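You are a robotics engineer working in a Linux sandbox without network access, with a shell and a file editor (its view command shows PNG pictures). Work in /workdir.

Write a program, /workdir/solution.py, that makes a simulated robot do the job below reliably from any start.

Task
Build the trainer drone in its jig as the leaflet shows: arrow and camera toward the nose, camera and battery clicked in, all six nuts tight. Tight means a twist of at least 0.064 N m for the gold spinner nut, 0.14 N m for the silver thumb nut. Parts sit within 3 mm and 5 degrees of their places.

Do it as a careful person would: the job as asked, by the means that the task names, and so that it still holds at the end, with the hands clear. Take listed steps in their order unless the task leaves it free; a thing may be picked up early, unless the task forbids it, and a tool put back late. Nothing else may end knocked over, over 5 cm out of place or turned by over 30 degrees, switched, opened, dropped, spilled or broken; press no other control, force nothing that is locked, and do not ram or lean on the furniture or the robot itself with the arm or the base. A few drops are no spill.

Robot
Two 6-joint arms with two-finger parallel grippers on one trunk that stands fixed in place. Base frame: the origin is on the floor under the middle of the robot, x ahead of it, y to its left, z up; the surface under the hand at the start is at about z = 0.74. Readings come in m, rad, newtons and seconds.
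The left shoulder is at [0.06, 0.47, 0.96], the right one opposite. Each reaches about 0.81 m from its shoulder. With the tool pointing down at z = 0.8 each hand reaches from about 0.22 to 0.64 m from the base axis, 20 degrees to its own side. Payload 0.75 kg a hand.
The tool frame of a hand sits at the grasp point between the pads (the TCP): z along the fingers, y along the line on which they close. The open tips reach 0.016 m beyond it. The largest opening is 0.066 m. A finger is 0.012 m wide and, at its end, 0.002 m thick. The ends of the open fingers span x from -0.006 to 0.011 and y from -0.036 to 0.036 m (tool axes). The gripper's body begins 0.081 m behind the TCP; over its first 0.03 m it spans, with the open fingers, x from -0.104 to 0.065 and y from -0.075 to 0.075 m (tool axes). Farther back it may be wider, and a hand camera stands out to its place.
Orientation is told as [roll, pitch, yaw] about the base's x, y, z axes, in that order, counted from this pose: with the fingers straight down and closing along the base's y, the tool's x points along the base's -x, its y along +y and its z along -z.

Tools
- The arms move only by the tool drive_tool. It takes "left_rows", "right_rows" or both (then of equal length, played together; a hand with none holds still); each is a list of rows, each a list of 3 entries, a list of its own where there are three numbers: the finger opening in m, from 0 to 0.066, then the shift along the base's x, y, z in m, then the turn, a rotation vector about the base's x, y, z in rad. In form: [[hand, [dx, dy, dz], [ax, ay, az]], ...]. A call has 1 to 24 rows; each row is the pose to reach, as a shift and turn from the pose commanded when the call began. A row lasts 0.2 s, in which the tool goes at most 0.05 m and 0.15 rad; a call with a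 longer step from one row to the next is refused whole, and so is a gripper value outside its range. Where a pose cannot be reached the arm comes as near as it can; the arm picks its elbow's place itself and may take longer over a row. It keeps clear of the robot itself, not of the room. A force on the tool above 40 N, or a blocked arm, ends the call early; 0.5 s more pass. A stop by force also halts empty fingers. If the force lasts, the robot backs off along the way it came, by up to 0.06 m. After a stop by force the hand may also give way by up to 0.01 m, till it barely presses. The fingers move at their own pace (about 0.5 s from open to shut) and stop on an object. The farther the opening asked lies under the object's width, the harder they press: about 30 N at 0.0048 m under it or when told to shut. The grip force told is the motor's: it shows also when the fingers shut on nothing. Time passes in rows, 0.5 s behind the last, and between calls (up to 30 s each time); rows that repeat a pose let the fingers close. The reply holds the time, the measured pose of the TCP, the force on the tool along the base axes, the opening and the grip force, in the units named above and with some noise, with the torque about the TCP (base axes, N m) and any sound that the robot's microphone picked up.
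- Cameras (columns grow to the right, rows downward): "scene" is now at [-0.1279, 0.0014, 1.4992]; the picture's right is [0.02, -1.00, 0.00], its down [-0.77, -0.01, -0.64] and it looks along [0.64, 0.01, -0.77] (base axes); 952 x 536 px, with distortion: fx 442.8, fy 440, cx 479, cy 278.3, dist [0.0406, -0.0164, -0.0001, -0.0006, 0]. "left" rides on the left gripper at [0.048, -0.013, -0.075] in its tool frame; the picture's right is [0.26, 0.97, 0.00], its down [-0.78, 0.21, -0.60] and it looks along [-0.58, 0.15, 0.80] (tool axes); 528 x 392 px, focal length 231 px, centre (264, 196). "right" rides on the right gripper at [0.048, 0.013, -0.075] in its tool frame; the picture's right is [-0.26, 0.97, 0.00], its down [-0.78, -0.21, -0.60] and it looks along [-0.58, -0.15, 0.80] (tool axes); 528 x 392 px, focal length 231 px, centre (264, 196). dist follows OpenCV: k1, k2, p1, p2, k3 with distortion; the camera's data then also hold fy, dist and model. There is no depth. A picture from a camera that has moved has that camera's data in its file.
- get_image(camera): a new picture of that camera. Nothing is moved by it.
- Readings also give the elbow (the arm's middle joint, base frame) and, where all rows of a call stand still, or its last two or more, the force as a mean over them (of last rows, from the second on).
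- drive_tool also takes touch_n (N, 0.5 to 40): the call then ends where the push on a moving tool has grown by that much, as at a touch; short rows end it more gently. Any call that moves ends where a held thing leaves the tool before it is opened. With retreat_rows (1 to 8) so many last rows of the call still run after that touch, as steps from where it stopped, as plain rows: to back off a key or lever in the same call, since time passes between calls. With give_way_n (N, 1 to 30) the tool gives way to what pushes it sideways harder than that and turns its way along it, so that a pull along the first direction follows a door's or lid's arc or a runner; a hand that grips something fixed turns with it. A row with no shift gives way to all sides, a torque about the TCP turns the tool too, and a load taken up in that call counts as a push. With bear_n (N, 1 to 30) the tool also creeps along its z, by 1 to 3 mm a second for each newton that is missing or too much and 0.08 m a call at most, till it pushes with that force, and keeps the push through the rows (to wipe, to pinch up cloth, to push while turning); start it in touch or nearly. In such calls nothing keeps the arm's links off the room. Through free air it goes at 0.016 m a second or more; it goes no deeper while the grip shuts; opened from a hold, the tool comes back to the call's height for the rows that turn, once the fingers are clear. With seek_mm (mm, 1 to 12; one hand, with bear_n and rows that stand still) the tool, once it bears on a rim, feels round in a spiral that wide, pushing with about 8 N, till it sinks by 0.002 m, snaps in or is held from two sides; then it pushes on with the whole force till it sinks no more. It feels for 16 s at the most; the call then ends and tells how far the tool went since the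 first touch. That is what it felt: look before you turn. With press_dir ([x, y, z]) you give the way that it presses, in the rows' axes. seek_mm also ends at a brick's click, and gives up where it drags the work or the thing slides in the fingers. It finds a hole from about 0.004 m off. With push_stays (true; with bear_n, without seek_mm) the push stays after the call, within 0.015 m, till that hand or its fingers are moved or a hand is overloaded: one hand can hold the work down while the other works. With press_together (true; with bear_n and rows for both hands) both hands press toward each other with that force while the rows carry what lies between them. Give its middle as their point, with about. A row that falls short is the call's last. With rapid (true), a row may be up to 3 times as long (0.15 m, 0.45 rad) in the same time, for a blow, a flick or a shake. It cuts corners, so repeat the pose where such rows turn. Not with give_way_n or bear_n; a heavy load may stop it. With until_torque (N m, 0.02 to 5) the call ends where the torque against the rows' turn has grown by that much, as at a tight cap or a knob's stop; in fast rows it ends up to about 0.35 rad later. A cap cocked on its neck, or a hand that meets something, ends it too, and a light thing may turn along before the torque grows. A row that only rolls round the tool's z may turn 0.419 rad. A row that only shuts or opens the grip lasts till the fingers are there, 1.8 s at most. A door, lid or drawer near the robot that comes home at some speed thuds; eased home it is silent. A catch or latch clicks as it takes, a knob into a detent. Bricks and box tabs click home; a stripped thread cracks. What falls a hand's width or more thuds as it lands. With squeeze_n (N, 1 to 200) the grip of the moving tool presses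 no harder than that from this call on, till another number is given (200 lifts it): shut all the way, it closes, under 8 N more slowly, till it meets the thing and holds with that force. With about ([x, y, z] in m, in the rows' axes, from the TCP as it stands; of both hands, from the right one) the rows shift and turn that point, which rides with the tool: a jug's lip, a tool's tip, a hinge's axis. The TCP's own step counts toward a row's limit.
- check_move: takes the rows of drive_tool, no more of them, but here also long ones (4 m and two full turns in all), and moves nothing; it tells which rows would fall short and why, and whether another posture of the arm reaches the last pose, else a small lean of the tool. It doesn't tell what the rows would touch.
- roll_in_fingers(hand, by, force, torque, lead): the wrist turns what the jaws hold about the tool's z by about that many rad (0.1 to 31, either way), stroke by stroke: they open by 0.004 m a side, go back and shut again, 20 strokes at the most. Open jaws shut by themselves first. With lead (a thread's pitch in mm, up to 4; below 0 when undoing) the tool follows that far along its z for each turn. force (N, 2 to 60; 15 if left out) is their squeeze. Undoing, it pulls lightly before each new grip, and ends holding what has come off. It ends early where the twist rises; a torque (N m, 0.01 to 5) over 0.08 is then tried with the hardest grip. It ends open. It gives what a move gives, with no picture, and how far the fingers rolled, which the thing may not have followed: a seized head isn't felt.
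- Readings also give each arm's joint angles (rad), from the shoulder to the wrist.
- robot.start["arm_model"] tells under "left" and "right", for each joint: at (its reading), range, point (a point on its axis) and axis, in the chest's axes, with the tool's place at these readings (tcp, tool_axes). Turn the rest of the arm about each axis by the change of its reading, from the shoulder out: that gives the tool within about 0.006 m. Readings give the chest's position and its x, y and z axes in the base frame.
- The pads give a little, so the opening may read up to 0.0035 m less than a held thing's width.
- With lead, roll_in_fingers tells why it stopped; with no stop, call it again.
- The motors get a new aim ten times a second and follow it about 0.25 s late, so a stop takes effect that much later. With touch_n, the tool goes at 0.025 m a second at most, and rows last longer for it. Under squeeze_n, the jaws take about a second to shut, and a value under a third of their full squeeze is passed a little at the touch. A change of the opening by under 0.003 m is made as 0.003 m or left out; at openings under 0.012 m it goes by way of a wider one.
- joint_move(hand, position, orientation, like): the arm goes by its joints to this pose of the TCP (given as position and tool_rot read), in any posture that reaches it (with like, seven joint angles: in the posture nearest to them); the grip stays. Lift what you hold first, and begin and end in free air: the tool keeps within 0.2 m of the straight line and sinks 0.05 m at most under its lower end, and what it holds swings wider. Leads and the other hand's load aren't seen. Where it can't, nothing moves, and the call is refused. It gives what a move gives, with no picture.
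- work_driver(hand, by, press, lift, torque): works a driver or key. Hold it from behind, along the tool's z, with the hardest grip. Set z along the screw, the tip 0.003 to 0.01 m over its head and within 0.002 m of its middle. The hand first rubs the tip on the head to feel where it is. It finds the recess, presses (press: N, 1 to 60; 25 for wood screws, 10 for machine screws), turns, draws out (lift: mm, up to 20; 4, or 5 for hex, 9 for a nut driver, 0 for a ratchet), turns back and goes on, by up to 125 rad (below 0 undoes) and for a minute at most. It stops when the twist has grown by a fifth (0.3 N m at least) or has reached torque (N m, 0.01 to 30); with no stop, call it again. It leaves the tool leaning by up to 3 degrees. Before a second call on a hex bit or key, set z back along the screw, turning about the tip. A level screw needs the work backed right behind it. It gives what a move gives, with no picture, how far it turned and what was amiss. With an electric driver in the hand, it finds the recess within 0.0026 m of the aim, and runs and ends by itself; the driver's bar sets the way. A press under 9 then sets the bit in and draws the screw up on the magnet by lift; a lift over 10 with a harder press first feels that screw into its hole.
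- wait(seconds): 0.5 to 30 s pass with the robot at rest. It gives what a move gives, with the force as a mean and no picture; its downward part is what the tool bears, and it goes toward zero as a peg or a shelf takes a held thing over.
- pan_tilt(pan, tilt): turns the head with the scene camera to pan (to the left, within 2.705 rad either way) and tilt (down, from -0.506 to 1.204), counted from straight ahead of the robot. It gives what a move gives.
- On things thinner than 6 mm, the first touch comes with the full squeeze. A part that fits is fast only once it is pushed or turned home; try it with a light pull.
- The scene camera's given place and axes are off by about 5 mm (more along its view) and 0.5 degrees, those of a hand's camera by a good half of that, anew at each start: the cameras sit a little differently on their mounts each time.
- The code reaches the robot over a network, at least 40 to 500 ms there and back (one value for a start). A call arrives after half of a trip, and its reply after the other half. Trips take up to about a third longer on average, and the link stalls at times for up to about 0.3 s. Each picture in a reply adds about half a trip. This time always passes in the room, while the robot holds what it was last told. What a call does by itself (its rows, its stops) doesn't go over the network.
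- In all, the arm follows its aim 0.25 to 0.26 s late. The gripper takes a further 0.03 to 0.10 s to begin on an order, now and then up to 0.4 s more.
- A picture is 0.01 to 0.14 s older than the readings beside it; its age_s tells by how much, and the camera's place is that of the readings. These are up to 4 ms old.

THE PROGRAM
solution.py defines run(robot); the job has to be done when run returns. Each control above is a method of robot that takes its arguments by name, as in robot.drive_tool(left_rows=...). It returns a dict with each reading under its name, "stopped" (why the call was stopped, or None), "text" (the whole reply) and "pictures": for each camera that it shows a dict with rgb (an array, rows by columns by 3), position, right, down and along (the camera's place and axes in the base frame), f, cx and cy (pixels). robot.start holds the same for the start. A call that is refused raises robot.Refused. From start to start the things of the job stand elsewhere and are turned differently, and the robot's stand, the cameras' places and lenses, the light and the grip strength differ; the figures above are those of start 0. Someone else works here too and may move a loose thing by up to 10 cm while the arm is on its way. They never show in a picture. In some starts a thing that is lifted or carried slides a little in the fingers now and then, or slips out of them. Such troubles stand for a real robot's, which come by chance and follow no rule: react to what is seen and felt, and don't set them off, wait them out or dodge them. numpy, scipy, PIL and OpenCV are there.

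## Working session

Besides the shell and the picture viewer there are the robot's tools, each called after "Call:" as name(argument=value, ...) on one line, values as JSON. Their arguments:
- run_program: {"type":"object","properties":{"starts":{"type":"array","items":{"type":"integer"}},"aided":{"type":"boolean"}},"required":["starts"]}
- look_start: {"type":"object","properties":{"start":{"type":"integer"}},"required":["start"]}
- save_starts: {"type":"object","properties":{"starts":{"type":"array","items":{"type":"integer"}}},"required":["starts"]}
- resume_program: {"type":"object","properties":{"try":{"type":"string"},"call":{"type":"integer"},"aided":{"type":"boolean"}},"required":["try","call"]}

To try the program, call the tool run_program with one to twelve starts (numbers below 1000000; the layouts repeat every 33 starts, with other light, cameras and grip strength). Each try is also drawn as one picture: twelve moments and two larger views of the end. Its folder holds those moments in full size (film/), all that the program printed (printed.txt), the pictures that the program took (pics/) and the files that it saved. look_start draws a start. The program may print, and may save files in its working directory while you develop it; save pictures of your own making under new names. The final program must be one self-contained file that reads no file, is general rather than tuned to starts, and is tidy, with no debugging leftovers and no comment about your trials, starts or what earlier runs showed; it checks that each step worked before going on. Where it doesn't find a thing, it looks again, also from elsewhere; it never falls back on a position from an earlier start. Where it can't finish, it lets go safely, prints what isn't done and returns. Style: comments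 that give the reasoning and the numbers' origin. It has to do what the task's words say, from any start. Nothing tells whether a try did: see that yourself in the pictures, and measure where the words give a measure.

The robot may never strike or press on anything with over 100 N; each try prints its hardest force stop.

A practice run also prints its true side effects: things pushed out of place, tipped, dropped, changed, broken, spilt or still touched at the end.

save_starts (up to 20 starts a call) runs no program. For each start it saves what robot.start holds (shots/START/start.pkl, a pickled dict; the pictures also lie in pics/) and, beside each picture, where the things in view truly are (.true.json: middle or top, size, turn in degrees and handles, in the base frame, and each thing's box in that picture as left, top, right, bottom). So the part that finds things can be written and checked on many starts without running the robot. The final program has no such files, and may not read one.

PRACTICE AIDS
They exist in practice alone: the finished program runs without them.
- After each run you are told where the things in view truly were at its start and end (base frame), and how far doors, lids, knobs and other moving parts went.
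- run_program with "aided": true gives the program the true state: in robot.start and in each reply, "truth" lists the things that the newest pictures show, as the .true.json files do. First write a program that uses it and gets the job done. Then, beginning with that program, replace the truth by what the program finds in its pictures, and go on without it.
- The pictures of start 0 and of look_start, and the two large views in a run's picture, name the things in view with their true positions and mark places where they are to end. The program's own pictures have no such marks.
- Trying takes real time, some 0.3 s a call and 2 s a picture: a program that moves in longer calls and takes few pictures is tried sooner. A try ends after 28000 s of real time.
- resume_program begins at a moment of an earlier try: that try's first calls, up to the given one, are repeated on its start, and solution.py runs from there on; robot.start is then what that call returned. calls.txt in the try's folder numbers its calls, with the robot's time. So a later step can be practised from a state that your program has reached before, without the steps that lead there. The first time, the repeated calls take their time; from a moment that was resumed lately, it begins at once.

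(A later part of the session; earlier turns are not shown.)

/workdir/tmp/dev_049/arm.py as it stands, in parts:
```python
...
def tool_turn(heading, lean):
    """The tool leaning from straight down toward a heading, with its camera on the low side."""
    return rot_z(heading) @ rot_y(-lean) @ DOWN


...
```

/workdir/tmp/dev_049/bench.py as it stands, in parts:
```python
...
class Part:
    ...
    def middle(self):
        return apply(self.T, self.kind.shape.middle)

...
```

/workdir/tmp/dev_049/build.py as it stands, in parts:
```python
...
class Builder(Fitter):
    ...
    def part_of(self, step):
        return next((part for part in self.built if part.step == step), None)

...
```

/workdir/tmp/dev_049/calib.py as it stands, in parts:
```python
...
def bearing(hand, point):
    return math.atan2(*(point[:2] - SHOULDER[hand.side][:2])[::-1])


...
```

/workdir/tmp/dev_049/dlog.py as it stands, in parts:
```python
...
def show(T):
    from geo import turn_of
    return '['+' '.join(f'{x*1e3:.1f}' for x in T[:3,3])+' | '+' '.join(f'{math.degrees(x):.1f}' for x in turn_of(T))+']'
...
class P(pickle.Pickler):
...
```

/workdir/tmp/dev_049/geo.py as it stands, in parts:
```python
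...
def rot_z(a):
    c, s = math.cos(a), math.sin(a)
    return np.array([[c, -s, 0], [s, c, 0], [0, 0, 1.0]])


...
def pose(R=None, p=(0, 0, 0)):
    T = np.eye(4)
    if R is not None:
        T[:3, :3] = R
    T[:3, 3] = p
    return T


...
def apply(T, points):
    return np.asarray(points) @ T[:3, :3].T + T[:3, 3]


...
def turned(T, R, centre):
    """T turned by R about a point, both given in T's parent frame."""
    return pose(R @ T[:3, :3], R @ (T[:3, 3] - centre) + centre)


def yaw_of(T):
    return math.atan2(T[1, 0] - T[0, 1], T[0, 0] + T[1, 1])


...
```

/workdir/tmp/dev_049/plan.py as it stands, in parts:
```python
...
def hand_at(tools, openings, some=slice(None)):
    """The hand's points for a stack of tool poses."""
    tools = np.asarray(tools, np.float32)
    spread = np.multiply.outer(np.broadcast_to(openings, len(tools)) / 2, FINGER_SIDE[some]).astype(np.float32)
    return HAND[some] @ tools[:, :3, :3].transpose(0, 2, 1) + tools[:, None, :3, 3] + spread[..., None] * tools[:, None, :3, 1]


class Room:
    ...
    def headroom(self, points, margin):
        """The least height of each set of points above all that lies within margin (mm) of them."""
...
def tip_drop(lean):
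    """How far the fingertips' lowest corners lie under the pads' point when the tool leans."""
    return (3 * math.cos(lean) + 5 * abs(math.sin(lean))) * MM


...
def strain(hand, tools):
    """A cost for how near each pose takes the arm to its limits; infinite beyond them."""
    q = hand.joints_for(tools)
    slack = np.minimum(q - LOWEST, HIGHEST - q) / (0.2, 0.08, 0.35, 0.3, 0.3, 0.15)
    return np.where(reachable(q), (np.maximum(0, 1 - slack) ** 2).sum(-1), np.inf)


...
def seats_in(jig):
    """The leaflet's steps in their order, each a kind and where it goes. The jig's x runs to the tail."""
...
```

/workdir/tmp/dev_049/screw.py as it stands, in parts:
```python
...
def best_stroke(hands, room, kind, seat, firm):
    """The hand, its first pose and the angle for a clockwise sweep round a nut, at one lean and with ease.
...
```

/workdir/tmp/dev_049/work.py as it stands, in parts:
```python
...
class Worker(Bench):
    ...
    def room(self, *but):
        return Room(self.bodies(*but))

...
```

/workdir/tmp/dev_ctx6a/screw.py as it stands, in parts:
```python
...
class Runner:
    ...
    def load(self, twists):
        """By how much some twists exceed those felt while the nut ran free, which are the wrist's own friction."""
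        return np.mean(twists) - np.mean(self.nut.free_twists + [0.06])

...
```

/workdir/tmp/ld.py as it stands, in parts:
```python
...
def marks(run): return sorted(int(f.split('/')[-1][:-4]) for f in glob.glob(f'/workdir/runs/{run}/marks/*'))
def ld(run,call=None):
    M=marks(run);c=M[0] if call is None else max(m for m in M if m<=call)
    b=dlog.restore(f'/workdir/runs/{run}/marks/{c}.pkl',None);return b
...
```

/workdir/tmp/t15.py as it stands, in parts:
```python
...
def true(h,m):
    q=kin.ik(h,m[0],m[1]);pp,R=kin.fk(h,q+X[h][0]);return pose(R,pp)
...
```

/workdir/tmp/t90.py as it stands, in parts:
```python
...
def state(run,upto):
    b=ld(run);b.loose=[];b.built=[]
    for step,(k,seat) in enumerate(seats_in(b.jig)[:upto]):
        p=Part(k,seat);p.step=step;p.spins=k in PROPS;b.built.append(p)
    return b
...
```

```bash
cd /workdir; cat dev/x11.py dev/x3.py dev/arm.py; sed -n 1,53p dev/dlog.py; bash tmp/f.sh 049_start139 1148 1213 'peck\|host\|frame \|refit\|in view\|flat\|settle\|hub\|in hand\|slid' 170 | head
```

```text
from build import *
import x3
def held(b):
    hand=next(h for h in b.hands if h.load);kind,seat=seats_in(b.jig)[b.done];seat=shifted(b.seat_on_host(kind,seat),THREAD.get(kind,0)*UP)
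    b.build_in(hand,b.insert(hand,seat),b.done)
    log('DONE')
def run(robot,table):
    t=robot.start['clock']
    for key,then in table:
        r,c=key.split(':')
        for l in open(f'/workdir/runs/{r}/out.txt'):
            if l.split()[:2]==[c,'MARK'] and abs(float(l.split('clock')[1].split()[0])-t)<1.2:
                return x3.run(robot,f'{r}/marks/{c}.pkl',then=then,stop=x3.limit(5,99,20))
    print('no mark',t)
from build import *
import build
import dlog,traceback,contextlib,time,os
np.set_printoptions(precision=4,suppress=True,linewidth=200)
def limit(troubles=6,done=99,wall=1e9):
    n=[0];t0=time.time()
    def stop(b,tag):
        n[0]+=tag=='trouble'
        return n[0]>=troubles or time.time()-t0>wall*60 or (tag=='step' and b.done>=done)
    return stop
def run(robot,resume=None,stop=None,then=None,**patch):
    t0=time.time();dlog.S.on=True;dlog.S.stop=stop;robot=dlog.Proxy(robot)
    with contextlib.redirect_stdout(open('out.txt','w')):
        try:
            if resume:
                b=dlog.restore('/workdir/runs/'+resume,robot)
                for k in('last_seen','penalty'): b.__dict__.setdefault(k,{})
                for h in b.hands:
                    for k,v in dict(best_match=0.,doubt=2.,held_width=None,expected=None).items(): h.__dict__.setdefault(k,v)
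                b.__dict__.update(patch);b.__dict__.setdefault('last_carried',None);b.__dict__.setdefault('phantoms',[])
                for h in b.hands: h.__dict__.setdefault('clicked',False)
                b.last_seen={k:v if np.ndim(v)==2 else pose(None,v) for k,v in b.last_seen.items()}
                for i,p in enumerate(b.built):
                    p.spins=p.kind in PROPS
                    if p.step is None: p.step=i
            else:
                b=Builder(robot);b.persist(b.set_up);b.persist(b.survey,b.has_all)
                log('missing',[k.name for k in KIT if b.missing(k)])
            then(b) if then else b.build(getattr(b,'done',0))
            b.withdraw();log('FINISHED',b.undone())
        except dlog.Done: pass
        except Exception: print(traceback.format_exc())
        import resource;log('END rss',resource.getrusage(0).ru_maxrss//1024,'cpu',time.process_time(),'clock',dlog.S.clock,'wall',time.time()-t0)
from parts import *
#--
# Both arms, from robot.start["arm_model"]: waist, shoulder, elbow, forearm roll, wrist pitch, wrist roll.
SHOULDER = {'left': np.array([0.0598, 0.47, 0.96]), 'right': np.array([0.0598, -0.47, 0.96])}
MIRROR = {'left': -1, 'right': 1}
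UPPER_ARM, CRANK, FOREARM, WRIST = math.hypot(0.3, 0.06), math.atan2(0.06, 0.3), 0.3, 0.2
# The joints' ranges, less a margin for their offsets and slack. The elbow and the wrist also keep a bend, as
# near a straight joint a small step of the tool is a large one for the arm.
LOWEST = np.array([-1.2, -0.9, 0.58, -2.0, 0.25, -2.95])
HIGHEST = np.array([1.9, 1.19, 2.6, 2.0, 2.1, 2.95])
# No aim goes beyond these: the robot would give up on it, and the commanded pose would be lost.
STOPS = LOWEST - (0.02, 0.1, 0.16, 0.1, 0.1, 0.1), HIGHEST + (0.1, 0.026, 0.1, 0.1, 0.1, 0.1)
DOWN = np.diag([-1.0, 1.0, -1.0])
WIDEST = 0.066


def forward(side, q):
    s = MIRROR[side]
    upper = rot_z(s * q[0]) @ rot_y(q[1])
    fore = upper @ rot_y(q[2])
    R = fore @ rot_z(s * q[3]) @ rot_y(q[4]) @ rot_z(s * q[5])
    return pose(R, SHOULDER[side] + upper @ (0.06, 0, 0.3) + fore[:, 2] * FOREARM + R[:, 2] * WRIST)


def inverse(side, T):
    """The joint angles for one tool pose or a stack of them. Out of reach, the elbow comes out straight."""
    s, R = MIRROR[side], T[..., :3, :3]
    w = T[..., :3, 3] - R[..., 2] * WRIST - SHOULDER[side]
    d = np.clip(norm(w), 0.05, UPPER_ARM + FOREARM - 1e-9)
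    waist = np.arctan2(w[..., 1], w[..., 0])
    shoulder = (np.arctan2(norm(w[..., :2]), w[..., 2]) - CRANK
                - np.arccos((UPPER_ARM ** 2 + d ** 2 - FOREARM ** 2) / (2 * UPPER_ARM * d)))
    elbow = CRANK + np.arccos((d ** 2 - UPPER_ARM ** 2 - FOREARM ** 2) / (2 * UPPER_ARM * FOREARM))
    ca, sa, cb, sb = (f(a)[..., None] for a in (waist, shoulder + elbow) for f in (np.cos, np.sin))
    out, y = ca * R[..., 0, :] + sa * R[..., 1, :], ca * R[..., 1, :] - sa * R[..., 0, :]
    x, z = cb * out - sb * R[..., 2, :], sb * out + cb * R[..., 2, :]
    return np.stack([s * waist, shoulder, elbow, s * np.arctan2(y[..., 2], x[..., 2]),
                     np.arccos(np.clip(z[..., 2], -1, 1)), s * np.arctan2(z[..., 1], -z[..., 0])], -1)


def tool_turn(heading, lean):
    """The tool leaning from straight down toward a heading, with its camera on the low side."""
    return rot_z(heading) @ rot_y(-lean) @ DOWN


# A finger in sections along the tool's z: z, then its x and its y (from the inner face of the tip), in mm.
FINGER_SECTIONS = np.array([(16, -1.75, 8.19, 0, 1.17), (-28, -18.1, 16.8, 4.53, 20.6), (-42, -23.3, 19.8, 6.0, 25.5),
                            (-62, -31, 22, 8.0, 27.5), (-82, -22, 21, 9.0, 28)])


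def finger_solids(width):
    rings = [[(x0, y0, z), (x1, y0, z), (x1, y1, z), (x0, y1, z)] for z, x0, x1, y0, y1 in FINGER_SECTIONS]
    one = [loft(low, high, FINGER) for high, low in zip(rings, rings[1:])]
    one += moved([rod(0, 0, 7, 26, 9.5, FINGER, sides=12)], pose(rot_x(-math.pi / 2), (17.5 * MM, 0, -52 * MM)))
    one = moved(one, pose(None, (0, width / 2, 0)))
    return one + [(low[::-1] * (1, -1, 1), high[::-1] * (1, -1, 1), paint, smooth) for low, high, paint, smooth in one]
"""development only: logging, overlay pictures, checkpoints"""
import numpy as np,pickle,sys,time,math
class S: t0=time.time();calls=0;n=0;on=False;truth={};clock=0;pics=True;stop=None
def show(T):
    from geo import turn_of
    return '['+' '.join(f'{x*1e3:.1f}' for x in T[:3,3])+' | '+' '.join(f'{math.degrees(x):.1f}' for x in turn_of(T))+']'
def log(*a):
    if S.on: print(f'{S.calls:4d}',*[f'{x:.2f}' if isinstance(x,float) else np.round(x,3) if isinstance(x,np.ndarray) else x for x in a],flush=True)
def note(tag,view,bodies,others=[]):
    if not(S.on and S.pics): return
    S.n+=1;import copy
    v=dict(rgb=view.rgb,white=view.white,T=view.T,f=view.f,centre=view.centre,size=view.size)
    import os;os.makedirs('notes',exist_ok=True)
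    from parts import KIT,JIG,RACK,PEG_BOARD,LEAFLET
    names={id(k.shape):k.name for k in list(KIT)+[JIG,RACK,PEG_BOARD,LEAFLET]}
    enc=lambda L:[(names.get(id(s)) or s.solids,T) for s,T in L]
    pickle.dump((v,enc(bodies),enc(others)),open(f'notes/{S.calls:04d}_{S.n:04d}_{tag.replace(" ","-")}.pkl','wb'))
class P(pickle.Pickler):
    def persistent_id(s,o):
        if type(o).__name__=='Kind': return ('kind',o.name)
        if type(o).__name__=='Proxy': return ('robot',0)
class U(pickle.Unpickler):
    def persistent_load(s,p):
        from parts import KIT,JIG,RACK,PEG_BOARD,LEAFLET
        return s.robot if p[0]=='robot' else {k.name:k for k in list(KIT)+[JIG,RACK,PEG_BOARD,LEAFLET]}[p[1]]
class Done(BaseException): pass
def mark(b,tag):
    if not S.on: return
    import os;os.makedirs('marks',exist_ok=True)
    P(open(f'marks/{S.calls}.pkl','wb')).dump(b);log('MARK',tag,f'clock {S.clock:.0f} cpu {time.process_time():.0f} wall {time.time()-S.t0:.0f} step {getattr(b,"done",-1)}')
    if S.stop and S.stop(b,tag): raise Done
def restore(path,robot):
    u=U(open(path,'rb'));u.robot=robot;S.calls=int(path.split('/')[-1][:-4]);return u.load()
class Proxy:
    def __init__(s,r): s.r=r;s.start=r.start;s.Refused=r.Refused;s.f=open('replies.txt','w')
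    def __getattr__(s,name):
        def call(**k):
            S.calls+=1
            try: o=getattr(s.r,name)(**k)
            except s.r.Refused as e: log('REFUSED',name,e);raise
            S.clock=o.get('clock',S.clock)
            if o.get('truth'):
                S.truth=o['truth']
                with open('truth.txt','a') as f: f.write(f'{S.calls} '+'; '.join(f"{t['name']} {t.get('centre')} z{t.get('foot_top_z')} y{t.get('yaw')} t{t.get('tilt')}" for t in S.truth)+'\n')
            if name!='get_image': s.f.write(f'--- {S.calls} {name} { {a:b for a,b in k.items() if "rows" not in a} }\n{o["text"]}\n');s.f.flush()
            if o.get('stopped'): log('STOP',name,o['stopped'])
            for l in o['text'].split('\n'):
                if 'heard' in l: log('SOUND',l)
            return o
        return call
def truth(name,seat,near=.06):
    t=sorted([t for t in S.truth if name in t['name']],key=lambda t:math.dist(t['centre'][:2],seat[:2,3]))
    return t and math.dist(t[0]['centre'][:2],seat[:2,3])<near and (t[0]['centre'][:2],t[0]['foot_top_z'][0],t[0]['yaw'],t[0]['tilt']) or ''
1148 PLACED blue propeller [-0.2 -0.1 -0.1 | -0.0 -0.0 -0.0] 0.63 free [-0.2 -0.1 -0.2 | -0.2 -0.2 0.0] 0.63
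1148 MARK step clock 2897 cpu 153 wall 1695 step 16
1157 inspect spinner nut [0.3 0.3 -0.3 | 0.6 0.4 -0.1] 0.73 foot 0.26 tilt 0.00 at [0.427 0.009 0.747]
1157 move spinner nut left 4.62 False [389.9 30.0 747.0 | 69.3 -69.3 -69.3] hold [-2.   0.   9.2] lean 12.00
1163 grasp miss [0.5 0.4 -0.1 | -0.3 -0.1 0.2]
1164 closed 19.50 of 20.00 [0.7 0.2 -0.8 | -0.2 -0.1 -0.2]
1166 MARK held clock 2943 cpu 158 wall 1719 step 16
1169 set down [1.6 -0.9 -1.0 | 0.2 0.3 0.3]
1178 inspect spinner nut [-0.5 -1.5 -2.1 | -2.0 -0.8 -1.4] 0.69 foot -1.47 tilt 2.01 at [0.382 0.031 0.746]
1178 move spinner nut right 1.87 True [594.3 -67.1 803.6 | -0.0 -0.0 102.6] hold [0.  0.  6.5] lean 48.01
```

```bash
cd /workdir; cat dev/hand.py
```

```text
from find import *
#--
# The point of the pads that is set on a hold: 3 mm up from the fingertips, in the middle of their width.
PAD = np.array([3.0, 0, 13.0]) * MM


class Trouble(Exception):
    """Something did not go as it should; the step is to be looked at afresh."""


class Stopped(Trouble):
    """The robot ended a move early: by force, by torque, or because the load left the fingers."""


def reachable(q):
    return np.all((q > LOWEST) & (q < HIGHEST), -1)


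def heard(reply, *sounds):
    return any(sound in line for line in reply.get('text', '').splitlines() if line.startswith('heard') for sound in sounds)


def between(A, B, share):
    return pose(rot(share * turn_of(B[:3, :3] @ A[:3, :3].T)) @ A[:3, :3], A[:3, 3] + share * (B[:3, 3] - A[:3, 3]))


def gap(A, B):
    """How far apart two poses are: in m, and in rad."""
    return norm(A[:3, 3] - B[:3, 3]), norm(turn_of(A[:3, :3] @ B[:3, :3].T))


class Hand:
    """One arm, steered by where its tool truly is: the joints' readings plus their calibrated offsets."""

    def __init__(self, robot, side):
        self.robot, self.side, self.clicked = robot, side, False
        self.calibrate(np.zeros(15))
        self.take(robot.start)
        self.opening = WIDEST
        self.lose_aim()
        self.told_mount = self.mount = inv(self.reading) @ camera_pose(robot.start['pictures'][side])
        self.white = self.load = self.expected = self.held_width = self.best_match = None

    def calibrate(self, errors):
        """errors: the joints' offsets, a shift of the shoulder, and a shift and a turn of the tool on its wrist."""
        self.errors, self.offsets = errors, errors[:6]
        self.base, self.tip = pose(None, errors[6:9]), pose(rot(errors[12:]), errors[9:12])

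    def tool_at(self, q):
        return self.base @ forward(self.side, q) @ self.tip

    def joints_for(self, T):
        return inverse(self.side, inv(self.base) @ T @ inv(self.tip))

    def take(self, reply):
        side = self.side
        turn = Rotation.from_euler('xyz', reply[side + '_tool_rot']).as_matrix()
        self.reading = pose(turn @ DOWN, reply[side + '_position'])
        self.width, self.reply = reply[side + '_width'], reply
        self.clicked = self.clicked or heard(reply, 'snap', 'click')

    @property
    def q(self):
        return inverse(self.side, self.reading) + self.offsets

    @property
    def T(self):
        return self.tool_at(self.q)

    def lag(self, q, way):
        """How far each joint comes to rest from its aim, after moving up (way 1), down (-1) or not at all (0).

        Sag and friction were measured in free air; the shoulder's both grow with the reach.
        """
        reach = norm(forward(self.side, q)[:2, 3] - SHOULDER[self.side][:2])
        sag = np.array([0, 7 + 40 * reach, 5, -1, 0.5, 0]) / 1000
        friction = np.array([2.5, 11 + 18 * reach, 5, 2, 4.5, 2.2]) / 1000
        return sag - way * friction

    def send(self, steps, **options):
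        """Plays a list of steps, each an aim for the joints or an opening."""
        todo, last = [], self.aim
        for step in steps:
            T = last
            if np.isscalar(step):
                self.opening = float(np.clip(step, 0, WIDEST))
            else:
                T = forward(self.side, np.clip(step - self.offsets, *STOPS))
            shift, turn = gap(T, last)
            # A row may take 0.05 m and 0.15 rad.
            count = int(max(shift / 0.049, turn / 0.148)) + 1
            todo += [(self.opening, between(last, T, (k + 1) / count)) for k in range(count)]
            last = T
        for first in range(0, len(todo), 24):
            chunk = todo[first:first + 24]
            rows = [[opening, (T[:3, 3] - self.aim[:3, 3]).tolist(), turn_of(T[:3, :3] @ self.aim[:3, :3].T).tolist()]
                    for opening, T in chunk]
            self.take(self.robot.drive_tool(**{self.side + '_rows': rows}, **options))
            self.opening, self.aim = chunk[-1]
            if self.reply['stopped']:
                self.lose_aim()
                raise Stopped(f'the {self.side} hand was stopped: {self.reply["stopped"]}')

    def lose_aim(self):
        """At the start and after a stop, the pose last commanded is known only to lie within the joints' slack."""
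        self.aim, self.doubt = forward(self.side, self.idle(self.q) - self.offsets), 20.0

    def learn_aim(self, q):
        """Corrects the belief in the commanded pose by where a free move to q has ended.

        doubt is the belief's variance in units of a move's own scatter, which is about 1 mm.
        """
        meant = forward(self.side, q - self.offsets)
        self.doubt = max(self.doubt + 0.05, gap(meant, self.reading)[0] / (2 * MM) - 1.5)
        gain = self.doubt / (self.doubt + 1)
        near = between(meant, self.reading, gain)
        self.aim = pose(near[:3, :3] @ meant[:3, :3].T @ self.aim[:3, :3], self.aim[:3, 3] + near[:3, 3] - meant[:3, 3])
        self.doubt *= 1 - gain

    def jump(self, q):
        """A joint move, which works from any posture and sets the commanded pose outright."""
        aim = self.idle(q) - self.offsets
        T = forward(self.side, aim)
        self.take(self.robot.joint_move(hand=self.side, position=T[:3, 3].tolist(), like=np.insert(aim, 2, 0).tolist(),
                                        orientation=Rotation.from_matrix(T[:3, :3] @ DOWN).as_euler('xyz').tolist()))
        self.aim, self.doubt = T, 2.0

    def leads(self, path):
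        """Aims that take the joints along a path, each leading by the joint's lag. The first takes up the slack."""
        moves, way, aims = np.ptp(path, axis=0) > 0.0008, np.zeros(6), []
        for q, step in zip(path, np.gradient(path, axis=0)):
            way = np.where(moves & (abs(step) > 1e-5), np.sign(step), way)
            aims.append(q - self.lag(q, way if aims else 0.8 * way))
        return aims

    def idle(self, q):
        """The aim that leaves the joints at q in the middle of their slack."""
        return q - self.lag(q, np.zeros(6))

    def follow(self, path, free=True):
        """Takes the joints along a path and waits two rows for them to arrive. free: it is to end touching nothing."""
        aims = self.leads(np.vstack([self.q, path]))
        self.send([*aims, aims[-1], aims[-1]])
        if free:
            self.learn_aim(path[-1])

    def line(self, goal, speed=0.1, start=None):
        """Joint angles along the straight way to a pose, row by row, slowing toward the end."""
        start = self.T if start is None else start
        shift, turn = gap(goal, start)
        rows = int(1.5 * max(shift, 0.2 * turn) / (0.2 * speed)) + 1
        shares = np.sin(np.arange(1, rows + 1) / rows * math.pi / 2)
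        return self.joints_for(np.array([between(start, goal, s) for s in shares]))

    def go(self, goal, speed=0.1, free=True):
        self.follow(self.line(goal, speed), free)

    def swing(self, q, start=None):
        """Joint angles along the way to q that turns all joints evenly."""
        start = self.q if start is None else start
        rows = int(np.max(abs(q - start) / (0.06, 0.06, 0.09, 0.12, 0.12, 0.125))) + 2
        return start + (q - start) * (np.arange(1, rows + 1) / rows)[:, None]

    def settle(self, goal):
        """Nudges the pads, twice at the most, to within a millimetre of a goal. Returns how far off they still are."""
        for _ in range(2):
            miss = apply(self.T, PAD) - apply(goal, PAD)
            log('  settle', miss * 1e3)  #D
            if max(norm(miss[:2]), abs(miss[2])) < MM:
                break
            self.go(goal, 0.03)
        return norm(apply(self.T, PAD) - apply(goal, PAD))

    def bear(self, newtons, **seek):
        """Presses straight down with a force for some three seconds, or while feeling round for a hole."""
        # Sinking into a hole and clicking home are told as stops, and the joints' friction can pass for 40 N.
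        with contextlib.suppress(Stopped):
            self.send([self.opening] * (2 if seek else 12), bear_n=newtons, press_dir=[0, 0, -1], **seek)
        log('bear', newtons, self.T[:3, 3] * 1e3, np.array(self.reply[self.side + '_wrist_force']))  #D
        self.lose_aim()

    def grips(self, width):
        """Whether the shut fingers have a thing of about that width between them. The pads give by up to 3.5 mm."""
        return min(width - 3.7 * MM, 0.7 * width) < self.width < width + 6 * MM

    def look(self):
        reply = self.robot.get_image(camera=self.side)
        self.clicked = self.clicked or heard(reply, 'snap', 'click')
        return Shot(self, reply['pictures'][self.side])

    def viewpoint(self, target, distance, R, uv=(264, 80)):
        """The tool's pose, turned by R, from which its camera shows a point at a pixel and a distance."""
        ray = unit(np.array([(uv[0] - 264) / 231, (uv[1] - 196) / 231, 1]))
        return pose(R, target - R @ apply(self.mount, ray * distance))


def table_colour(view):
    """The bare table fills most of the bench in any picture; the brighter half of it is out of the shadows."""
    grid = np.stack([*np.meshgrid(np.arange(0.28, 0.72, 0.01), np.arange(-0.5, 0.5, 0.01)), np.full((100, 44), TABLE)], -1)
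    uv = view.pixels(grid)
    colours = view.colours(uv)[view.shows(uv)]
    light = colours.mean(1)
    return np.median(colours[light >= np.median(light)], 0) if len(light) > 100 else None


class Shot(View):
    """A hand camera's picture, with the fingers in it marked as covered."""

    def __init__(self, hand, picture):
        super().__init__(picture, 1.0)
        self.hand, self.width = hand, hand.width
        self.joints = inverse(hand.side, self.T @ inv(hand.told_mount))
        self.fingers = Shape(finger_solids(hand.width))
        self.place()
        self.table = table_colour(self)
        if hand.white is not None:
            self.white = hand.white

    def place(self):
        """Works out the camera's pose by the hand's present calibration."""
        self.tool = self.hand.tool_at(self.joints + self.hand.offsets)
        self.T = self.tool @ self.hand.mount
        self.covered = cv2.dilate(self.mask([(self.fingers, self.tool)]), np.ones((5, 5), np.uint8))

    def bare(self, T=None):
        """The same picture with nothing marked as covered, for things that lie in front of the fingers."""
        view = copy.copy(self)
        view.covered, view.T = np.zeros_like(self.covered), self.T if T is None else T
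        return view
```

```bash
cd /workdir/tmp; cat ld.py; cat > t102.py <<'E'
from ld import *
b=ld('049_start139',1211)
kind,seat=seats_in(b.jig)[16];nut=b.part_of(16);room=b.room(nut)
print(show(seat),[(p.kind.name,p.middle.round(3)) for p in b.things if p.kind not in KIT or p in b.loose])
for hand in b.hands:
  for low in (3.5,5,7):
    for lean in np.radians(np.arange(20,73,4)):
        headings=bearing(hand,seat[:3,3])-HEADING_STEP*np.arange(-67,68);R=tool_turn(0,lean)
        tools=np.array([pose(rot_z(h),seat[:3,3]) for h in headings])@pose(R,(low*MM+tip_drop(lean))*UP-R@PAD)
        c=strain(hand,tools);w=13.8*MM
        hr=np.minimum(room.headroom(hand_at(tools,w),2),room.headroom(hand_at(tools,w+8*MM),2))
        if low==3.5 and np.isfinite(c).any(): print(hand.side,low,round(math.degrees(lean)),'fin',np.isfinite(c).sum(),'<.8',(c<.8).sum(),'min',c.min().round(2),'free',((c<.8)&(hr>MM)).sum(),((c<2)&(hr>MM)).sum(),hr[np.isfinite(c)].max().round(4))
E
python t102.py
```

```text
import sys,glob;sys.path.insert(0,'/workdir/dev')
from build import *
import dlog
np.set_printoptions(precision=3,suppress=True,linewidth=200)
def marks(run): return sorted(int(f.split('/')[-1][:-4]) for f in glob.glob(f'/workdir/runs/{run}/marks/*'))
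def ld(run,call=None):
    M=marks(run);c=M[0] if call is None else max(m for m in M if m<=call)
    b=dlog.restore(f'/workdir/runs/{run}/marks/{c}.pkl',None);return b
import json,os
from PIL import Image
def pic(run,call):
    f=[f for f in glob.glob(f'/workdir/runs/{run}/pics/{call:03d}_*.png')]
    if not f: return None,None
    d=json.load(open(f[0][:-3]+'json'));d={k:np.array(v) if isinstance(v,list) else v for k,v in d.items()};d['rgb']=np.array(Image.open(f[0]).convert('RGB'));return f[0].split('_')[-1][:-4],d
def shots_of(b,run,a,z,width=None):
    out=[]
    for c in range(a,z+1):
        side,d=pic(run,c)
        if side in('left','right'):
            h=next(h for h in b.hands if h.side==side);h.width=WIDEST if width is None else width;s=Shot(h,d);s.call=c;out.append(s)
    return out
def scene_of(b,run,c):
    d=pic(run,c)[1];v=View(d,table_colour(View(d,1.0)));v.T=b.scene_error@v.T;return v
[591.8 -64.3 798.5 | 0.0 0.0 -0.4] [('jig', array([ 0.504, -0.151,  0.755])), ('leaflet', array([ 0.755, -0.106,  0.871])), ('peg board', array([0.505, 0.158, 0.753])), ('rack', array([ 0.556, -0.443,  0.747])), ('spinner nut', array([0.333, 0.167, 0.747])), ('spinner nut', array([0.341, 0.108, 0.747])), ('spinner nut', array([0.335, 0.058, 0.747]))]
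left 3.5 52 fin 5 <.8 0 min 1.21 free 0 5 0.0035
left 3.5 56 fin 8 <.8 0 min 1.08 free 0 8 0.0035
left 3.5 60 fin 4 <.8 0 min 1.06 free 0 4 0.0035
left 3.5 64 fin 5 <.8 0 min 0.94 free 0 4 0.0035
left 3.5 68 fin 6 <.8 0 min 0.88 free 0 5 0.0035
left 3.5 72 fin 2 <.8 0 min 1.74 free 0 2 0.0035
right 3.5 24 fin 12 <.8 10 min 0.44 free 0 0 -0.0038
right 3.5 28 fin 18 <.8 17 min 0.04 free 0 0 -0.0031
right 3.5 32 fin 22 <.8 21 min 0.0 free 0 0 -0.0029
right 3.5 36 fin 24 <.8 23 min 0.0 free 0 0 -0.0028
right 3.5 40 fin 26 <.8 25 min 0.0 free 0 0 -0.0018
right 3.5 44 fin 27 <.8 25 min 0.0 free 0 0 -0.0017
right 3.5 48 fin 22 <.8 21 min 0.0 free 0 0 -0.0015
right 3.5 52 fin 21 <.8 20 min 0.0 free 0 0 -0.0023
right 3.5 56 fin 21 <.8 20 min 0.0 free 0 0 -0.0022
right 3.5 60 fin 20 <.8 18 min 0.0 free 0 0 -0.0032
right 3.5 64 fin 16 <.8 16 min 0.0 free 0 0 -0.0032
right 3.5 68 fin 14 <.8 14 min 0.0 free 0 0 -0.0094
right 3.5 72 fin 12 <.8 10 min 0.0 free 0 0 -0.0171
```

```bash
cd /workdir/tmp; cat > t102.py <<'E'
from ld import *
b=ld('049_start139',1211)
S=seats_in(b.jig)
for p in b.built: print(p.step,p.kind.name,show(inv(S[p.step][1])@p.T),p.spins)
E
python t102.py; cd ..; grep -n "PLACED\|spin \|poke" runs/049_start139/out.txt | sed -n '9,22p' | cut -c1-160
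```

```text
0 bottom plate [0.6 0.5 -0.3 | 0.0 -0.0 -0.2] False
1 grey motor arm [-0.1 0.7 0.0 | -0.0 -0.0 -2.1] False
2 grey motor arm [0.1 0.8 -0.2 | 0.1 0.0 -1.8] False
3 red motor arm [0.2 -0.1 -0.1 | -0.0 0.0 -0.6] False
4 red motor arm [0.2 0.5 -0.1 | 0.1 -0.0 -0.0] False
5 clamp plate [1.1 0.6 0.1 | 0.0 -0.1 -0.3] False
6 camera [0.6 0.8 -0.3 | 0.0 -0.0 -0.2] False
7 autopilot board [1.2 0.7 0.8 | 0.0 -0.0 -0.0] False
8 battery plate [0.5 0.1 -0.2 | -0.0 -0.0 179.7] False
9 thumb nut [0.3 -0.8 0.0 | 0.0 0.0 0.0] False
10 thumb nut [-0.0 0.5 0.0 | 0.0 -0.0 -0.0] False
11 battery [0.5 0.1 -0.2 | 0.0 -0.0 -0.3] False
12 blue propeller [2.5 -2.8 0.1 | -0.1 0.0 12.1] True
13 white propeller [-2.2 -2.2 -0.2 | 0.2 -0.1 164.0] True
14 white propeller [0.8 1.1 -0.2 | 0.0 -0.0 44.3] True
15 blue propeller [0.2 -0.4 0.0 | -0.0 0.0 -149.0] True
16 spinner nut [2.5 -2.8 5.1 | -0.0 -0.0 102.9] False
681: 932 PLACED grey motor arm [-0.9 1.2 0.0 | -0.0 0.0 -1.9] 0.60 free [-1.0 1.4 1.1 | 0.2 0.7 -2.1] 0.60
726: 983 PLACED blue propeller [0.2 0.1 0.4 | -0.1 0.0 0.3] 0.66 free [-0.0 0.2 0.7 | -0.9 0.2 0.0] 0.69
728: 989 PLACED grey motor arm [-0.7 0.0 0.1 | 0.1 -0.1 -2.7] 0.47 free [-1.0 0.8 -0.5 | 1.3 -0.7 -3.2] 0.61
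782:1050 PLACED white propeller [-0.3 -0.1 0.6 | -0.0 -0.1 -0.1] 0.68 free [-0.3 -0.0 0.8 | -0.4 -0.7 -0.0] 0.70
784:1056 PLACED red motor arm [0.1 1.4 0.0 | -0.0 0.1 -0.6] 0.53 free [-0.1 1.6 1.0 | -0.4 0.6 -0.8] 0.53
816:1087 PLACED white propeller [-0.1 -0.2 0.4 | 0.0 -0.0 -0.0] 0.71 free [-0.1 -0.0 0.7 | 0.0 -0.3 0.1] 0.72
818:1096 PLACED red motor arm [1.1 0.5 -0.1 | 0.0 0.0 0.5] 0.48 free [1.1 0.3 -0.1 | 0.7 0.2 0.7] 0.49
862:1148 PLACED blue propeller [-0.2 -0.1 -0.1 | -0.0 -0.0 -0.0] 0.63 free [-0.2 -0.1 -0.2 | -0.2 -0.2 0.0] 0.63
```

```bash
cd /workdir/tmp; cat t90.py; ls ../shots | wc -l; python - <<'E'
import json,glob
for s in range(33):
    f=glob.glob(f'/workdir/shots/{s}/**/*scene*.true.json',recursive=True)
    if not f: continue
    t=json.load(open(f[0]));t=t if isinstance(t,list) else t.get('things',t)
    j=[x for x in t if 'jig' in x['name']]
    print(s,j[0]['centre'][:2],j[0]['yaw'],end=' | ')
E
```

```text
from ld import *
import time
def state(run,upto):
    b=ld(run);b.loose=[];b.built=[]
    for step,(k,seat) in enumerate(seats_in(b.jig)[:upto]):
        p=Part(k,seat);p.step=step;p.spins=k in PROPS;b.built.append(p)
    return b
for run in sorted(glob.glob('/workdir/runs/'+sys.argv[1]+'*')):
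    run=run.split('/')[-1];txt=f'{int(run[-3:])%33:2d} '
    for step in (9,10):
        b=state(run,11);nut=b.built[step]
        for firm in (False,True):
            h,first,sw=best_stroke(b.hands,b.room(nut),nut.kind,nut.T,firm)
            if h is None: txt+=' NONE';continue
            lean=math.acos(-first[2,2])*np.sign(first[2,0]);low=apply(first,PAD)[2]-nut.T[2,3]-tip_drop(lean)
            tools=np.array([turned(first,rot_z(-a),nut.T[:3,3]) for a in np.linspace(0,sw,9)])
            end=b.room(nut).headroom(hand_at(tools[-1:],.0286),2)[0]
            txt+=f' | {h.side[0]} {math.degrees(sw):3.0f} L{math.degrees(lean):3.0f} t{low*1e3:.1f} s{strain(h,tools).max():.1f} e{end*1e3:.0f}'
    print(txt,flush=True)
33Traceback (most recent call last):
  File "<stdin>", line 7, in <module>
IndexError: list index out of range
```

```bash
cd /workdir/tmp; cat > t103.py <<'E'
from ld import *
from t90h import state
# spinner and thumb strokes over all runs' jigs and calibrations
for pat in sys.argv[1:]:
  for run in sorted(glob.glob('/workdir/runs/'+pat+'*')):
    run=run.split('/')[-1]
    if not marks(run): continue
    b=state(run,20);txt=f'{int(run[-3:])%33:2d} {b.jig[0,3]:.3f} {b.jig[1,3]:6.3f} {math.degrees(yaw_of(b.jig)):4.0f}'
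    for step in (16,17,18,19):
        nut=b.built[step];room=b.room(nut)
        for firm in (True,):
            h,first,sw=best_stroke(b.hands,room,nut.kind,nut.T,firm)
            if h is None: txt+=' | NONE';continue
            lean=math.acos(-first[2,2])*np.sign(first[2,0]);low=apply(first,PAD)[2]-nut.T[2,3]-tip_drop(lean)
            tools=np.array([turned(first,rot_z(-a),nut.T[:3,3]) for a in np.linspace(0,sw,9)])
            txt+=f' | {h.side[0]} {math.degrees(sw):3.0f} L{math.degrees(lean):3.0f} t{low*1e3:.1f} s{strain(h,tools).max():.1f}'
    print(txt,flush=True)
E
head -7 t90.py > t90h.py; (python t103.py 041 042 > o1.txt &  python t103.py 049 > o2.txt; wait); sort -n o1.txt o2.txt
```

```text
 0 0.501 -0.051   -1 | l  48 L-40 t3.5 s0.1 | r  48 L-20 t3.5 s0.0 | l  48 L  0 t3.5 s0.0 | r  48 L  0 t3.5 s0.0
 1 0.452  0.104    0 | l  48 L  0 t3.5 s0.0 | l  48 L-32 t3.5 s0.0 | l  48 L  0 t3.5 s0.0 | l  48 L  0 t3.5 s0.0
 2 0.504 -0.098   -0 | l  48 L-44 t3.5 s0.5 | r  48 L-16 t3.5 s0.0 | r  48 L -8 t3.5 s0.0 | r  48 L  0 t3.5 s0.0
 3 0.508  0.007    1 | l  48 L-28 t3.5 s0.0 | r  48 L-32 t3.5 s0.0 | l  48 L  0 t3.5 s0.0 | r  48 L  0 t3.5 s0.0
 4 0.505 -0.052   -0 | l  48 L-40 t3.5 s0.1 | r  48 L-20 t3.5 s0.0 | l  48 L  0 t3.5 s0.0 | r  48 L  0 t3.5 s0.0
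 5 0.454 -0.001   -0 | l  48 L-16 t3.5 s0.0 | r  48 L-16 t3.5 s0.0 | l  48 L  0 t3.5 s0.0 | r  48 L  0 t3.5 s0.0
 6 0.553 -0.006   -0 | l  48 L-40 t3.5 s0.2 | r  48 L-40 t3.5 s0.0 | l  48 L -4 t3.5 s0.0 | r  48 L  0 t3.5 s0.0
 7 0.504 -0.151   -0 | r  48 L-32 t3.5 s0.0 | r  48 L -8 t3.5 s0.0 | r  48 L  0 t3.5 s0.0 | r  48 L  0 t3.5 s0.0
 8 0.514  0.003   -0 | l  48 L-32 t3.5 s0.0 | r  48 L-32 t3.5 s0.0 | l  48 L  0 t3.5 s0.0 | r  48 L  0 t3.5 s0.0
 9 0.451  0.001    0 | l  48 L-16 t3.5 s0.0 | r  48 L-16 t3.5 s0.0 | l  48 L  0 t3.5 s0.0 | r  48 L  0 t3.5 s0.0
10 0.499  0.005   -0 | l  48 L-28 t3.5 s0.0 | r  48 L-28 t3.5 s0.0 | l  48 L  0 t3.5 s0.0 | r  48 L  0 t3.5 s0.0
10 0.501  0.005   -0 | l  48 L-28 t3.5 s0.0 | r  48 L-28 t3.5 s0.0 | l  48 L  0 t3.5 s0.0 | r  48 L  0 t3.5 s0.0
11 0.550 -0.050   -0 | l  48 L-48 t3.5 s0.6 | r  48 L-36 t3.5 s0.0 | l  48 L-12 t3.5 s0.0 | r  48 L  0 t3.5 s0.0
11 0.553 -0.051   -0 | l  44 L-48 t3.5 s0.7 | r  48 L-36 t3.5 s0.0 | l  48 L-12 t3.5 s0.0 | r  48 L  0 t3.5 s0.0
12 0.503 -0.099    0 | l  48 L-48 t3.5 s0.5 | r  48 L-12 t3.5 s0.0 | r  48 L -8 t3.5 s0.0 | r  48 L  0 t3.5 s0.0
12 0.503 -0.102   -0 | l  48 L-48 t3.5 s0.4 | r  48 L-12 t3.5 s0.0 | r  48 L -8 t3.5 s0.0 | r  48 L  0 t3.5 s0.0
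13 0.507 -0.048    0 | l  48 L-40 t3.5 s0.1 | r  48 L-24 t3.5 s0.0 | l  48 L  0 t3.5 s0.0 | r  48 L  0 t3.5 s0.0
14 0.555 -0.049    0 | l  48 L-48 t3.5 s0.6 | r  48 L-36 t3.5 s0.0 | l  48 L-12 t3.5 s0.0 | r  48 L  0 t3.5 s0.0
15 0.506  0.052   -0 | l  48 L-24 t3.5 s0.0 | r  48 L-40 t3.5 s0.0 | l  48 L  0 t3.5 s0.0 | r  48 L -4 t3.5 s0.0
16 0.458 -0.051   -0 | l  48 L-28 t3.5 s0.0 | r  48 L -8 t3.5 s0.0 | l  48 L  0 t3.5 s0.0 | r  48 L  0 t3.5 s0.0
17 0.497  0.050    0 | l  48 L-20 t3.5 s0.0 | r  48 L-36 t3.5 s0.0 | l  48 L  0 t3.5 s0.0 | r  48 L  0 t3.5 s0.0
18 0.502  0.051   -0 | l  48 L-20 t3.5 s0.0 | r  48 L-40 t3.5 s0.1 | l  48 L  0 t3.5 s0.0 | r  48 L  0 t3.5 s0.0
19 0.508 -0.105   -0 | l  48 L-48 t3.5 s0.4 | r  48 L-12 t3.5 s0.0 | r  48 L -8 t3.5 s0.0 | r  48 L  0 t3.5 s0.0
20 0.508 -0.108   -0 | l  44 L-48 t3.5 s0.4 | r  48 L-12 t3.5 s0.0 | r  48 L -4 t3.5 s0.0 | r  48 L  0 t3.5 s0.0
21 0.460  0.001   -0 | l  48 L-20 t3.5 s0.0 | r  48 L-20 t3.5 s0.0 | l  48 L  0 t3.5 s0.0 | r  48 L  0 t3.5 s0.0
22 0.505  0.051   -0 | l  48 L-20 t3.5 s0.0 | r  48 L-40 t3.5 s0.1 | l  48 L  0 t3.5 s0.0 | r  48 L -4 t3.5 s0.0
23 0.502  0.148   -0 | l  48 L -8 t3.5 s0.0 | l  48 L-28 t3.5 s0.3 | l  48 L  0 t3.5 s0.0 | l  48 L  0 t3.5 s0.0
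24 0.499 -0.001   -0 | l  48 L-32 t3.5 s0.0 | r  48 L-28 t3.5 s0.0 | l  48 L  0 t3.5 s0.0 | r  48 L  0 t3.5 s0.0
25 0.504  0.003    1 | l  48 L-28 t3.5 s0.0 | r  48 L-32 t3.5 s0.0 | l  48 L  0 t3.5 s0.0 | r  48 L  0 t3.5 s0.0
26 0.452  0.000    0 | l  48 L-16 t3.5 s0.0 | r  48 L-16 t3.5 s0.0 | l  48 L  0 t3.5 s0.0 | r  48 L  0 t3.5 s0.0
27 0.500 -0.100    1 | l  48 L-44 t3.5 s0.3 | r  48 L-16 t3.5 s0.0 | r  48 L -8 t3.5 s0.0 | r  48 L  0 t3.5 s0.0
28 0.550 -0.000   -0 | l  48 L-40 t3.5 s0.0 | r  48 L-40 t3.5 s0.0 | l  48 L  0 t3.5 s0.0 | r  48 L  0 t3.5 s0.0
29 0.502 -0.052    0 | l  48 L-36 t3.5 s0.0 | r  48 L-20 t3.5 s0.0 | l  48 L  0 t3.5 s0.0 | r  48 L  0 t3.5 s0.0
30 0.508  0.052   -0 | l  48 L-20 t3.5 s0.0 | r  48 L-40 t3.5 s0.0 | l  48 L  0 t3.5 s0.0 | r  48 L -4 t3.5 s0.0
31 0.508 -0.149   -0 | r  48 L-32 t3.5 s0.1 | r  48 L -8 t3.5 s0.0 | r  48 L  0 t3.5 s0.0 | r  48 L  0 t3.5 s0.0
32 0.503 -0.098    1 | l  48 L-44 t3.5 s0.5 | r  48 L-16 t3.5 s0.0 | r  48 L -8 t3.5 s0.0 | r  48 L  0 t3.5 s0.0
```

```bash
cd /workdir/tmp; cat > t102.py <<'E'
from ld import *
from t90h import state
for b in (ld('049_start139',1211),state('049_start139',20)):
  kind,seat=seats_in(b.jig)[16];nut=b.part_of(16);room=b.room(nut);hand=b.hands[1]
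  for lean in np.radians((24,28,32,36,40,44)):
    headings=bearing(hand,seat[:3,3])-HEADING_STEP*np.arange(-14,15,2);R=tool_turn(0,lean)
    tools=np.array([pose(rot_z(h),seat[:3,3]) for h in headings])@pose(R,(3.5*MM+tip_drop(lean))*UP-R@PAD)
    c=strain(hand,tools);P=hand_at(tools,.0138);room.headroom(P,2)
    H=room.headroom(P[:,:,None],2);k=H.argmin(1)
    print(round(math.degrees(lean)),' '.join(f'{H[i].min()*1e3:5.1f}' if c[i]<.8 else '    -' for i in range(len(c))),HAND[k[7]]*1e3,P[7,k[7]])
E
python t102.py
```

```text
24     -     -     -     -     -  -5.2  -4.7  -4.3  -4.2  -3.8     -     -     -     -     - [ 6.948 -0.    16.   ] [ 0.594 -0.071  0.802]
28     -     -     -  -4.7  -5.7  -5.1  -4.8  -4.5  -4.2  -3.6  -3.2  -3.1     -     -     - [ 5.705 -0.    16.   ] [ 0.595 -0.07   0.803]
32     -     -  -4.2  -5.0  -5.7  -5.1  -5.1  -4.4  -4.2  -4.2  -3.7  -3.6  -2.9     -     - [ 5.705 -0.    16.   ] [ 0.595 -0.07   0.803]
36     -     -  -4.8  -5.0  -4.8  -5.7  -5.0  -4.8  -4.2  -4.1  -3.6  -3.5  -2.8     -     - [ 8.19 -0.   16.  ] [ 0.594 -0.071  0.802]
40     -  -5.0  -4.8  -9.9 -10.6  -9.9  -9.9 -10.6  -9.9  -4.2  -3.6  -3.4  -2.6  -1.8     - [ 62. -26. -61.] [ 0.534 -0.141  0.826]
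44     -  -4.3  -5.0 -17.0 -17.0 -16.3 -17.0     - -16.3  -4.9  -4.4  -4.2  -3.4  -2.5     - [ 62. -26. -61.] [ 0.533 -0.142  0.82 ]
24     -     -     -     -     -   3.7   3.7   3.7   3.7   3.7     -     -     -     -     - [ 8.19  0.   16.  ] [ 0.585 -0.061  0.802]
28     -     -     -   3.7   3.7   3.7   3.7   3.7   3.7   3.7   3.7   3.7     -     -     - [ 8.19  0.   16.  ] [ 0.585 -0.061  0.802]
32     -     -   3.7   2.4   2.4   2.4   2.4   2.4   3.7   3.7   3.7   3.7   3.7     -     - [ 62. -26. -61.] [ 0.537 -0.139  0.839]
36     -     -   3.7  -3.7  -3.7  -3.7  -3.7  -3.7  -3.7   3.7   3.7   3.7   3.7     -     - [ 62. -26. -61.] [ 0.535 -0.14   0.833]
40     -   3.7   3.7 -10.0 -10.7 -10.0 -10.0 -10.7 -10.0   3.7   3.7   3.7   3.7   3.7     - [ 62. -26. -61.] [ 0.534 -0.141  0.826]
44     -   1.9   1.9 -17.1 -17.1 -16.4 -17.1     - -16.4   3.7   3.7   3.7   3.7   3.7     - [ 62. -26. -61.] [ 0.533 -0.142  0.82 ]
```

```bash
cd /workdir; for r in 138 141 142; do echo == $r; awk '/MARK step/&&/step 10$/{f=1} /MARK step/&&/step 11$/{f=0} f' runs/049_start$r/out.txt | grep "^ *[0-9]* stroke\|FEEL\|TIGHT\|TROUBLE\|^ *[0-9]* nut " | sed 's/the right hand was stopped: stopped in//; s/; the commanded.*//; s/(\[[^]]*\],/(/' | awk '/ nut /&&/->/{n=$0;next} {if(n)print n; n=""; print}' | cut -c1-110 | tail -32; done
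```

```text
== 138
 802 TROUBLE  row 11 (right hand): the held thing left the tool
 805 stroke right 48.00 lean -48.00 firm pad 15.02
 811 nut 1.16 -> [-0.7 -0.3  0.8] ( 0.806, 73.0, 0)
 812 TROUBLE  row 4 (right hand): the held thing left the tool
 820 stroke right 48.00 lean -48.00 firm pad 15.02
 826 nut 0.92 -> [-0.5 -0.5  0.7] ( 0.806, 73.0, 0)
 827 TROUBLE  row 13 (right hand): the held thing left the tool
 830 stroke right 48.00 lean -48.00 firm pad 15.02
 836 nut 1.47 -> [-0.5 -0.4  0.8] ( 0.806, 72.0, 0)
 837 TROUBLE  row 13 (right hand): the held thing left the tool
 840 stroke right 48.00 lean -48.00 firm pad 15.02
 846 nut 1.47 -> [-0.7 -0.4  0.9] ( 0.806, 70.0, 0)
 847 TROUBLE  row 4 (right hand): the held thing left the tool
 850 stroke right 48.00 lean -48.00 firm pad 15.02
 856 nut 1.56 -> [-0.6 -0.3  0.8] ( 0.806, 70.0, 0)
 863 TROUBLE  row 5 (right hand): the held thing left the tool
 866 stroke right 48.00 lean -48.00 firm pad 15.02
 872 nut 0.91 -> [-0.5 -0.2  0.8] ( 0.806, 59.0, 0)
 875 TROUBLE  row 8 (right hand): the held thing left the tool
 878 stroke right 48.00 lean -48.00 firm pad 15.02
 884 nut 1.37 -> [-0.9 -0.2  0.9] ( 0.806, 58.0, 0)
 891 TROUBLE the thumb nut gives way 
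 894 stroke right 48.00 lean -48.00 firm pad 15.02
 900 nut 1.28 -> [-0.8 -0.3  0.8] ( 0.806, 58.0, 0)
 901 TROUBLE  row 4 (right hand): the held thing left the tool
 904 stroke right 48.00 lean -48.00 firm pad 15.02
 910 nut 1.46 -> [-0.2 -0.2  0.8] ( 0.806, 58.0, 0)
 915 TIGHT 0.56 ( 0.806, 58.0, 0)
 915 stroke right 36.00 lean 40.00 firm pad 9.01
 922 nut 0.47 -> [0.2 0.4 1. ] ( 0.806, -165.0, 0)
 934   FEEL [ 0.26 -0.06  0.11  0.16  0.1   0.28]
 940 TIGHT 0.67 ( 0.806, -166.0, 0)
== 141
 649 stroke right 48.00 lean 32.00 firm pad 10.19
 703 nut 0.73 -> [-0.1  0.6  0.3] ( 0.806, -173.0, 0)
 712 TROUBLE the thumb nut gives way 
 723 stroke right 48.00 lean 32.00 firm pad 10.19
 745 nut 0.11 -> [0.7 0.7 0.9] ( 0.806, 27.0, 0)
 757   FEEL [ 0.11  0.35 -0.01  0.22  0.29 -0.04]
 765 TIGHT -0.18 ( 0.806, 22.0, 0)
 765 stroke right 44.00 lean 40.00 firm pad 12.01
 797 nut 0.58 -> [-0.2 -0.5  0.8] ( 0.806, -118.0, 0)
 812 TROUBLE  row 13 (right hand): the held thing left the tool
 815 stroke right 44.00 lean 40.00 firm pad 12.01
 821 nut 0.73 -> [-0.1 -0.5  0.8] ( 0.806, -131.0, 0)
 825 TROUBLE  row 13 (right hand): the held thing left the tool
 828 stroke right 44.00 lean 40.00 firm pad 12.01
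 834 nut 1.23 -> [ 0.  -0.5  0.7] ( 0.806, -131.0, 0)
 839 TROUBLE  row 12 (right hand): the held thing left the tool
 850 stroke right 44.00 lean 40.00 firm pad 12.01
 859 nut 1.13 -> [ 0.1 -0.4  0.7] ( 0.806, -131.0, 0)
 866 TROUBLE  row 13 (right hand): the held thing left the tool
 869 stroke right 44.00 lean 40.00 firm pad 12.01
 875 nut 1.09 -> [-0.1 -0.5  1.4] ( 0.806, -131.0, 0)
 882 TROUBLE  row 13 (right hand): the held thing left the tool
 885 stroke right 44.00 lean 40.00 firm pad 12.01
 891 nut 1.54 -> [-0.1 -0.6  0.8] ( 0.806, -131.0, 0)
 896 TROUBLE  row 13 (right hand): the held thing left the tool
 899 stroke right 44.00 lean 40.00 firm pad 12.01
 905 nut 1.21 -> [-0.1 -0.6  1.2] ( 0.806, -131.0, 0)
 913 TIGHT 0.05 ( 0.806, -131.0, 0)
 913 stroke right 48.00 lean 32.00 firm pad 10.19
 922 nut 0.61 -> [0.1 1.1 0.6] ( 0.806, 24.0, 0)
 934   FEEL [ 0.2   0.39  0.03  0.24  0.33 -0.03]
 942 TIGHT -0.49 ( 0.806, 22.0, 0)
== 142
 564 stroke right 128.00 lean -32.00  pad 14.49
 602 nut 1.92 -> [-1.4  1.4  1.9] ( 0.808, -81.0, 0)
 603 stroke right 48.00 lean -32.00 firm pad 10.19
 689 nut 0.38 -> [-0.   2.2  0.3] ( 0.806, -25.0, 0)
 701   FEEL [ 0.27  0.02  0.11  0.48 -0.02 -0.01]
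 709 TIGHT 0.59 ( 0.806, -31.0, 0)
 709 stroke right 48.00 lean -40.00 firm pad 14.81
 718 nut 1.82 -> [0.1 1.5 0.9] ( 0.806, -23.0, 0)
 727 TROUBLE  row 10 (right hand): the held thing left the tool
 730 stroke right 48.00 lean -40.00 firm pad 14.81
 736 nut 0.98 -> [-0.   1.6  0.7] ( 0.806, -173.0, 0)
 737 TROUBLE  row 10 (right hand): the held thing left the tool
 740 stroke right 48.00 lean -40.00 firm pad 14.81
 763 nut 0.00 -> [-0.1  2.   0.4] ( 0.806, 167.0, 0)
 764 TROUBLE  row 5 (right hand): the held thing left the tool
 767 stroke right 48.00 lean -40.00 firm pad 14.81
 773 nut 0.95 -> [0.4 1.3 0.6] ( 0.806, 167.0, 0)
 780 TROUBLE  row 14 (right hand): the held thing left the tool
 783 stroke right 48.00 lean -40.00 firm pad 14.81
 789 nut 0.80 -> [0.3 2.  0.6] ( 0.806, 158.0, 0)
 790 TROUBLE  row 14 (right hand): the held thing left the tool
 793 stroke right 48.00 lean -40.00 firm pad 14.81
 799 nut 0.94 -> [0.6 2.1 0.5] ( 0.806, 157.0, 0)
 811   FEEL [0.28 0.19 0.13 0.34 0.31 0.03]
 819 TIGHT 0.76 ( 0.806, 152.0, 0)
 819 stroke right 48.00 lean -32.00 firm pad 10.19
 828 nut 0.12 -> [-0.5  1.6  0.5] ( 0.806, -31.0, 0)
 843   FEEL [ 0.54 -0.08 -0.05  0.29 -0.01  0.09]
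 851 TIGHT 0.73 ( 0.806, -33.0, 0)
```

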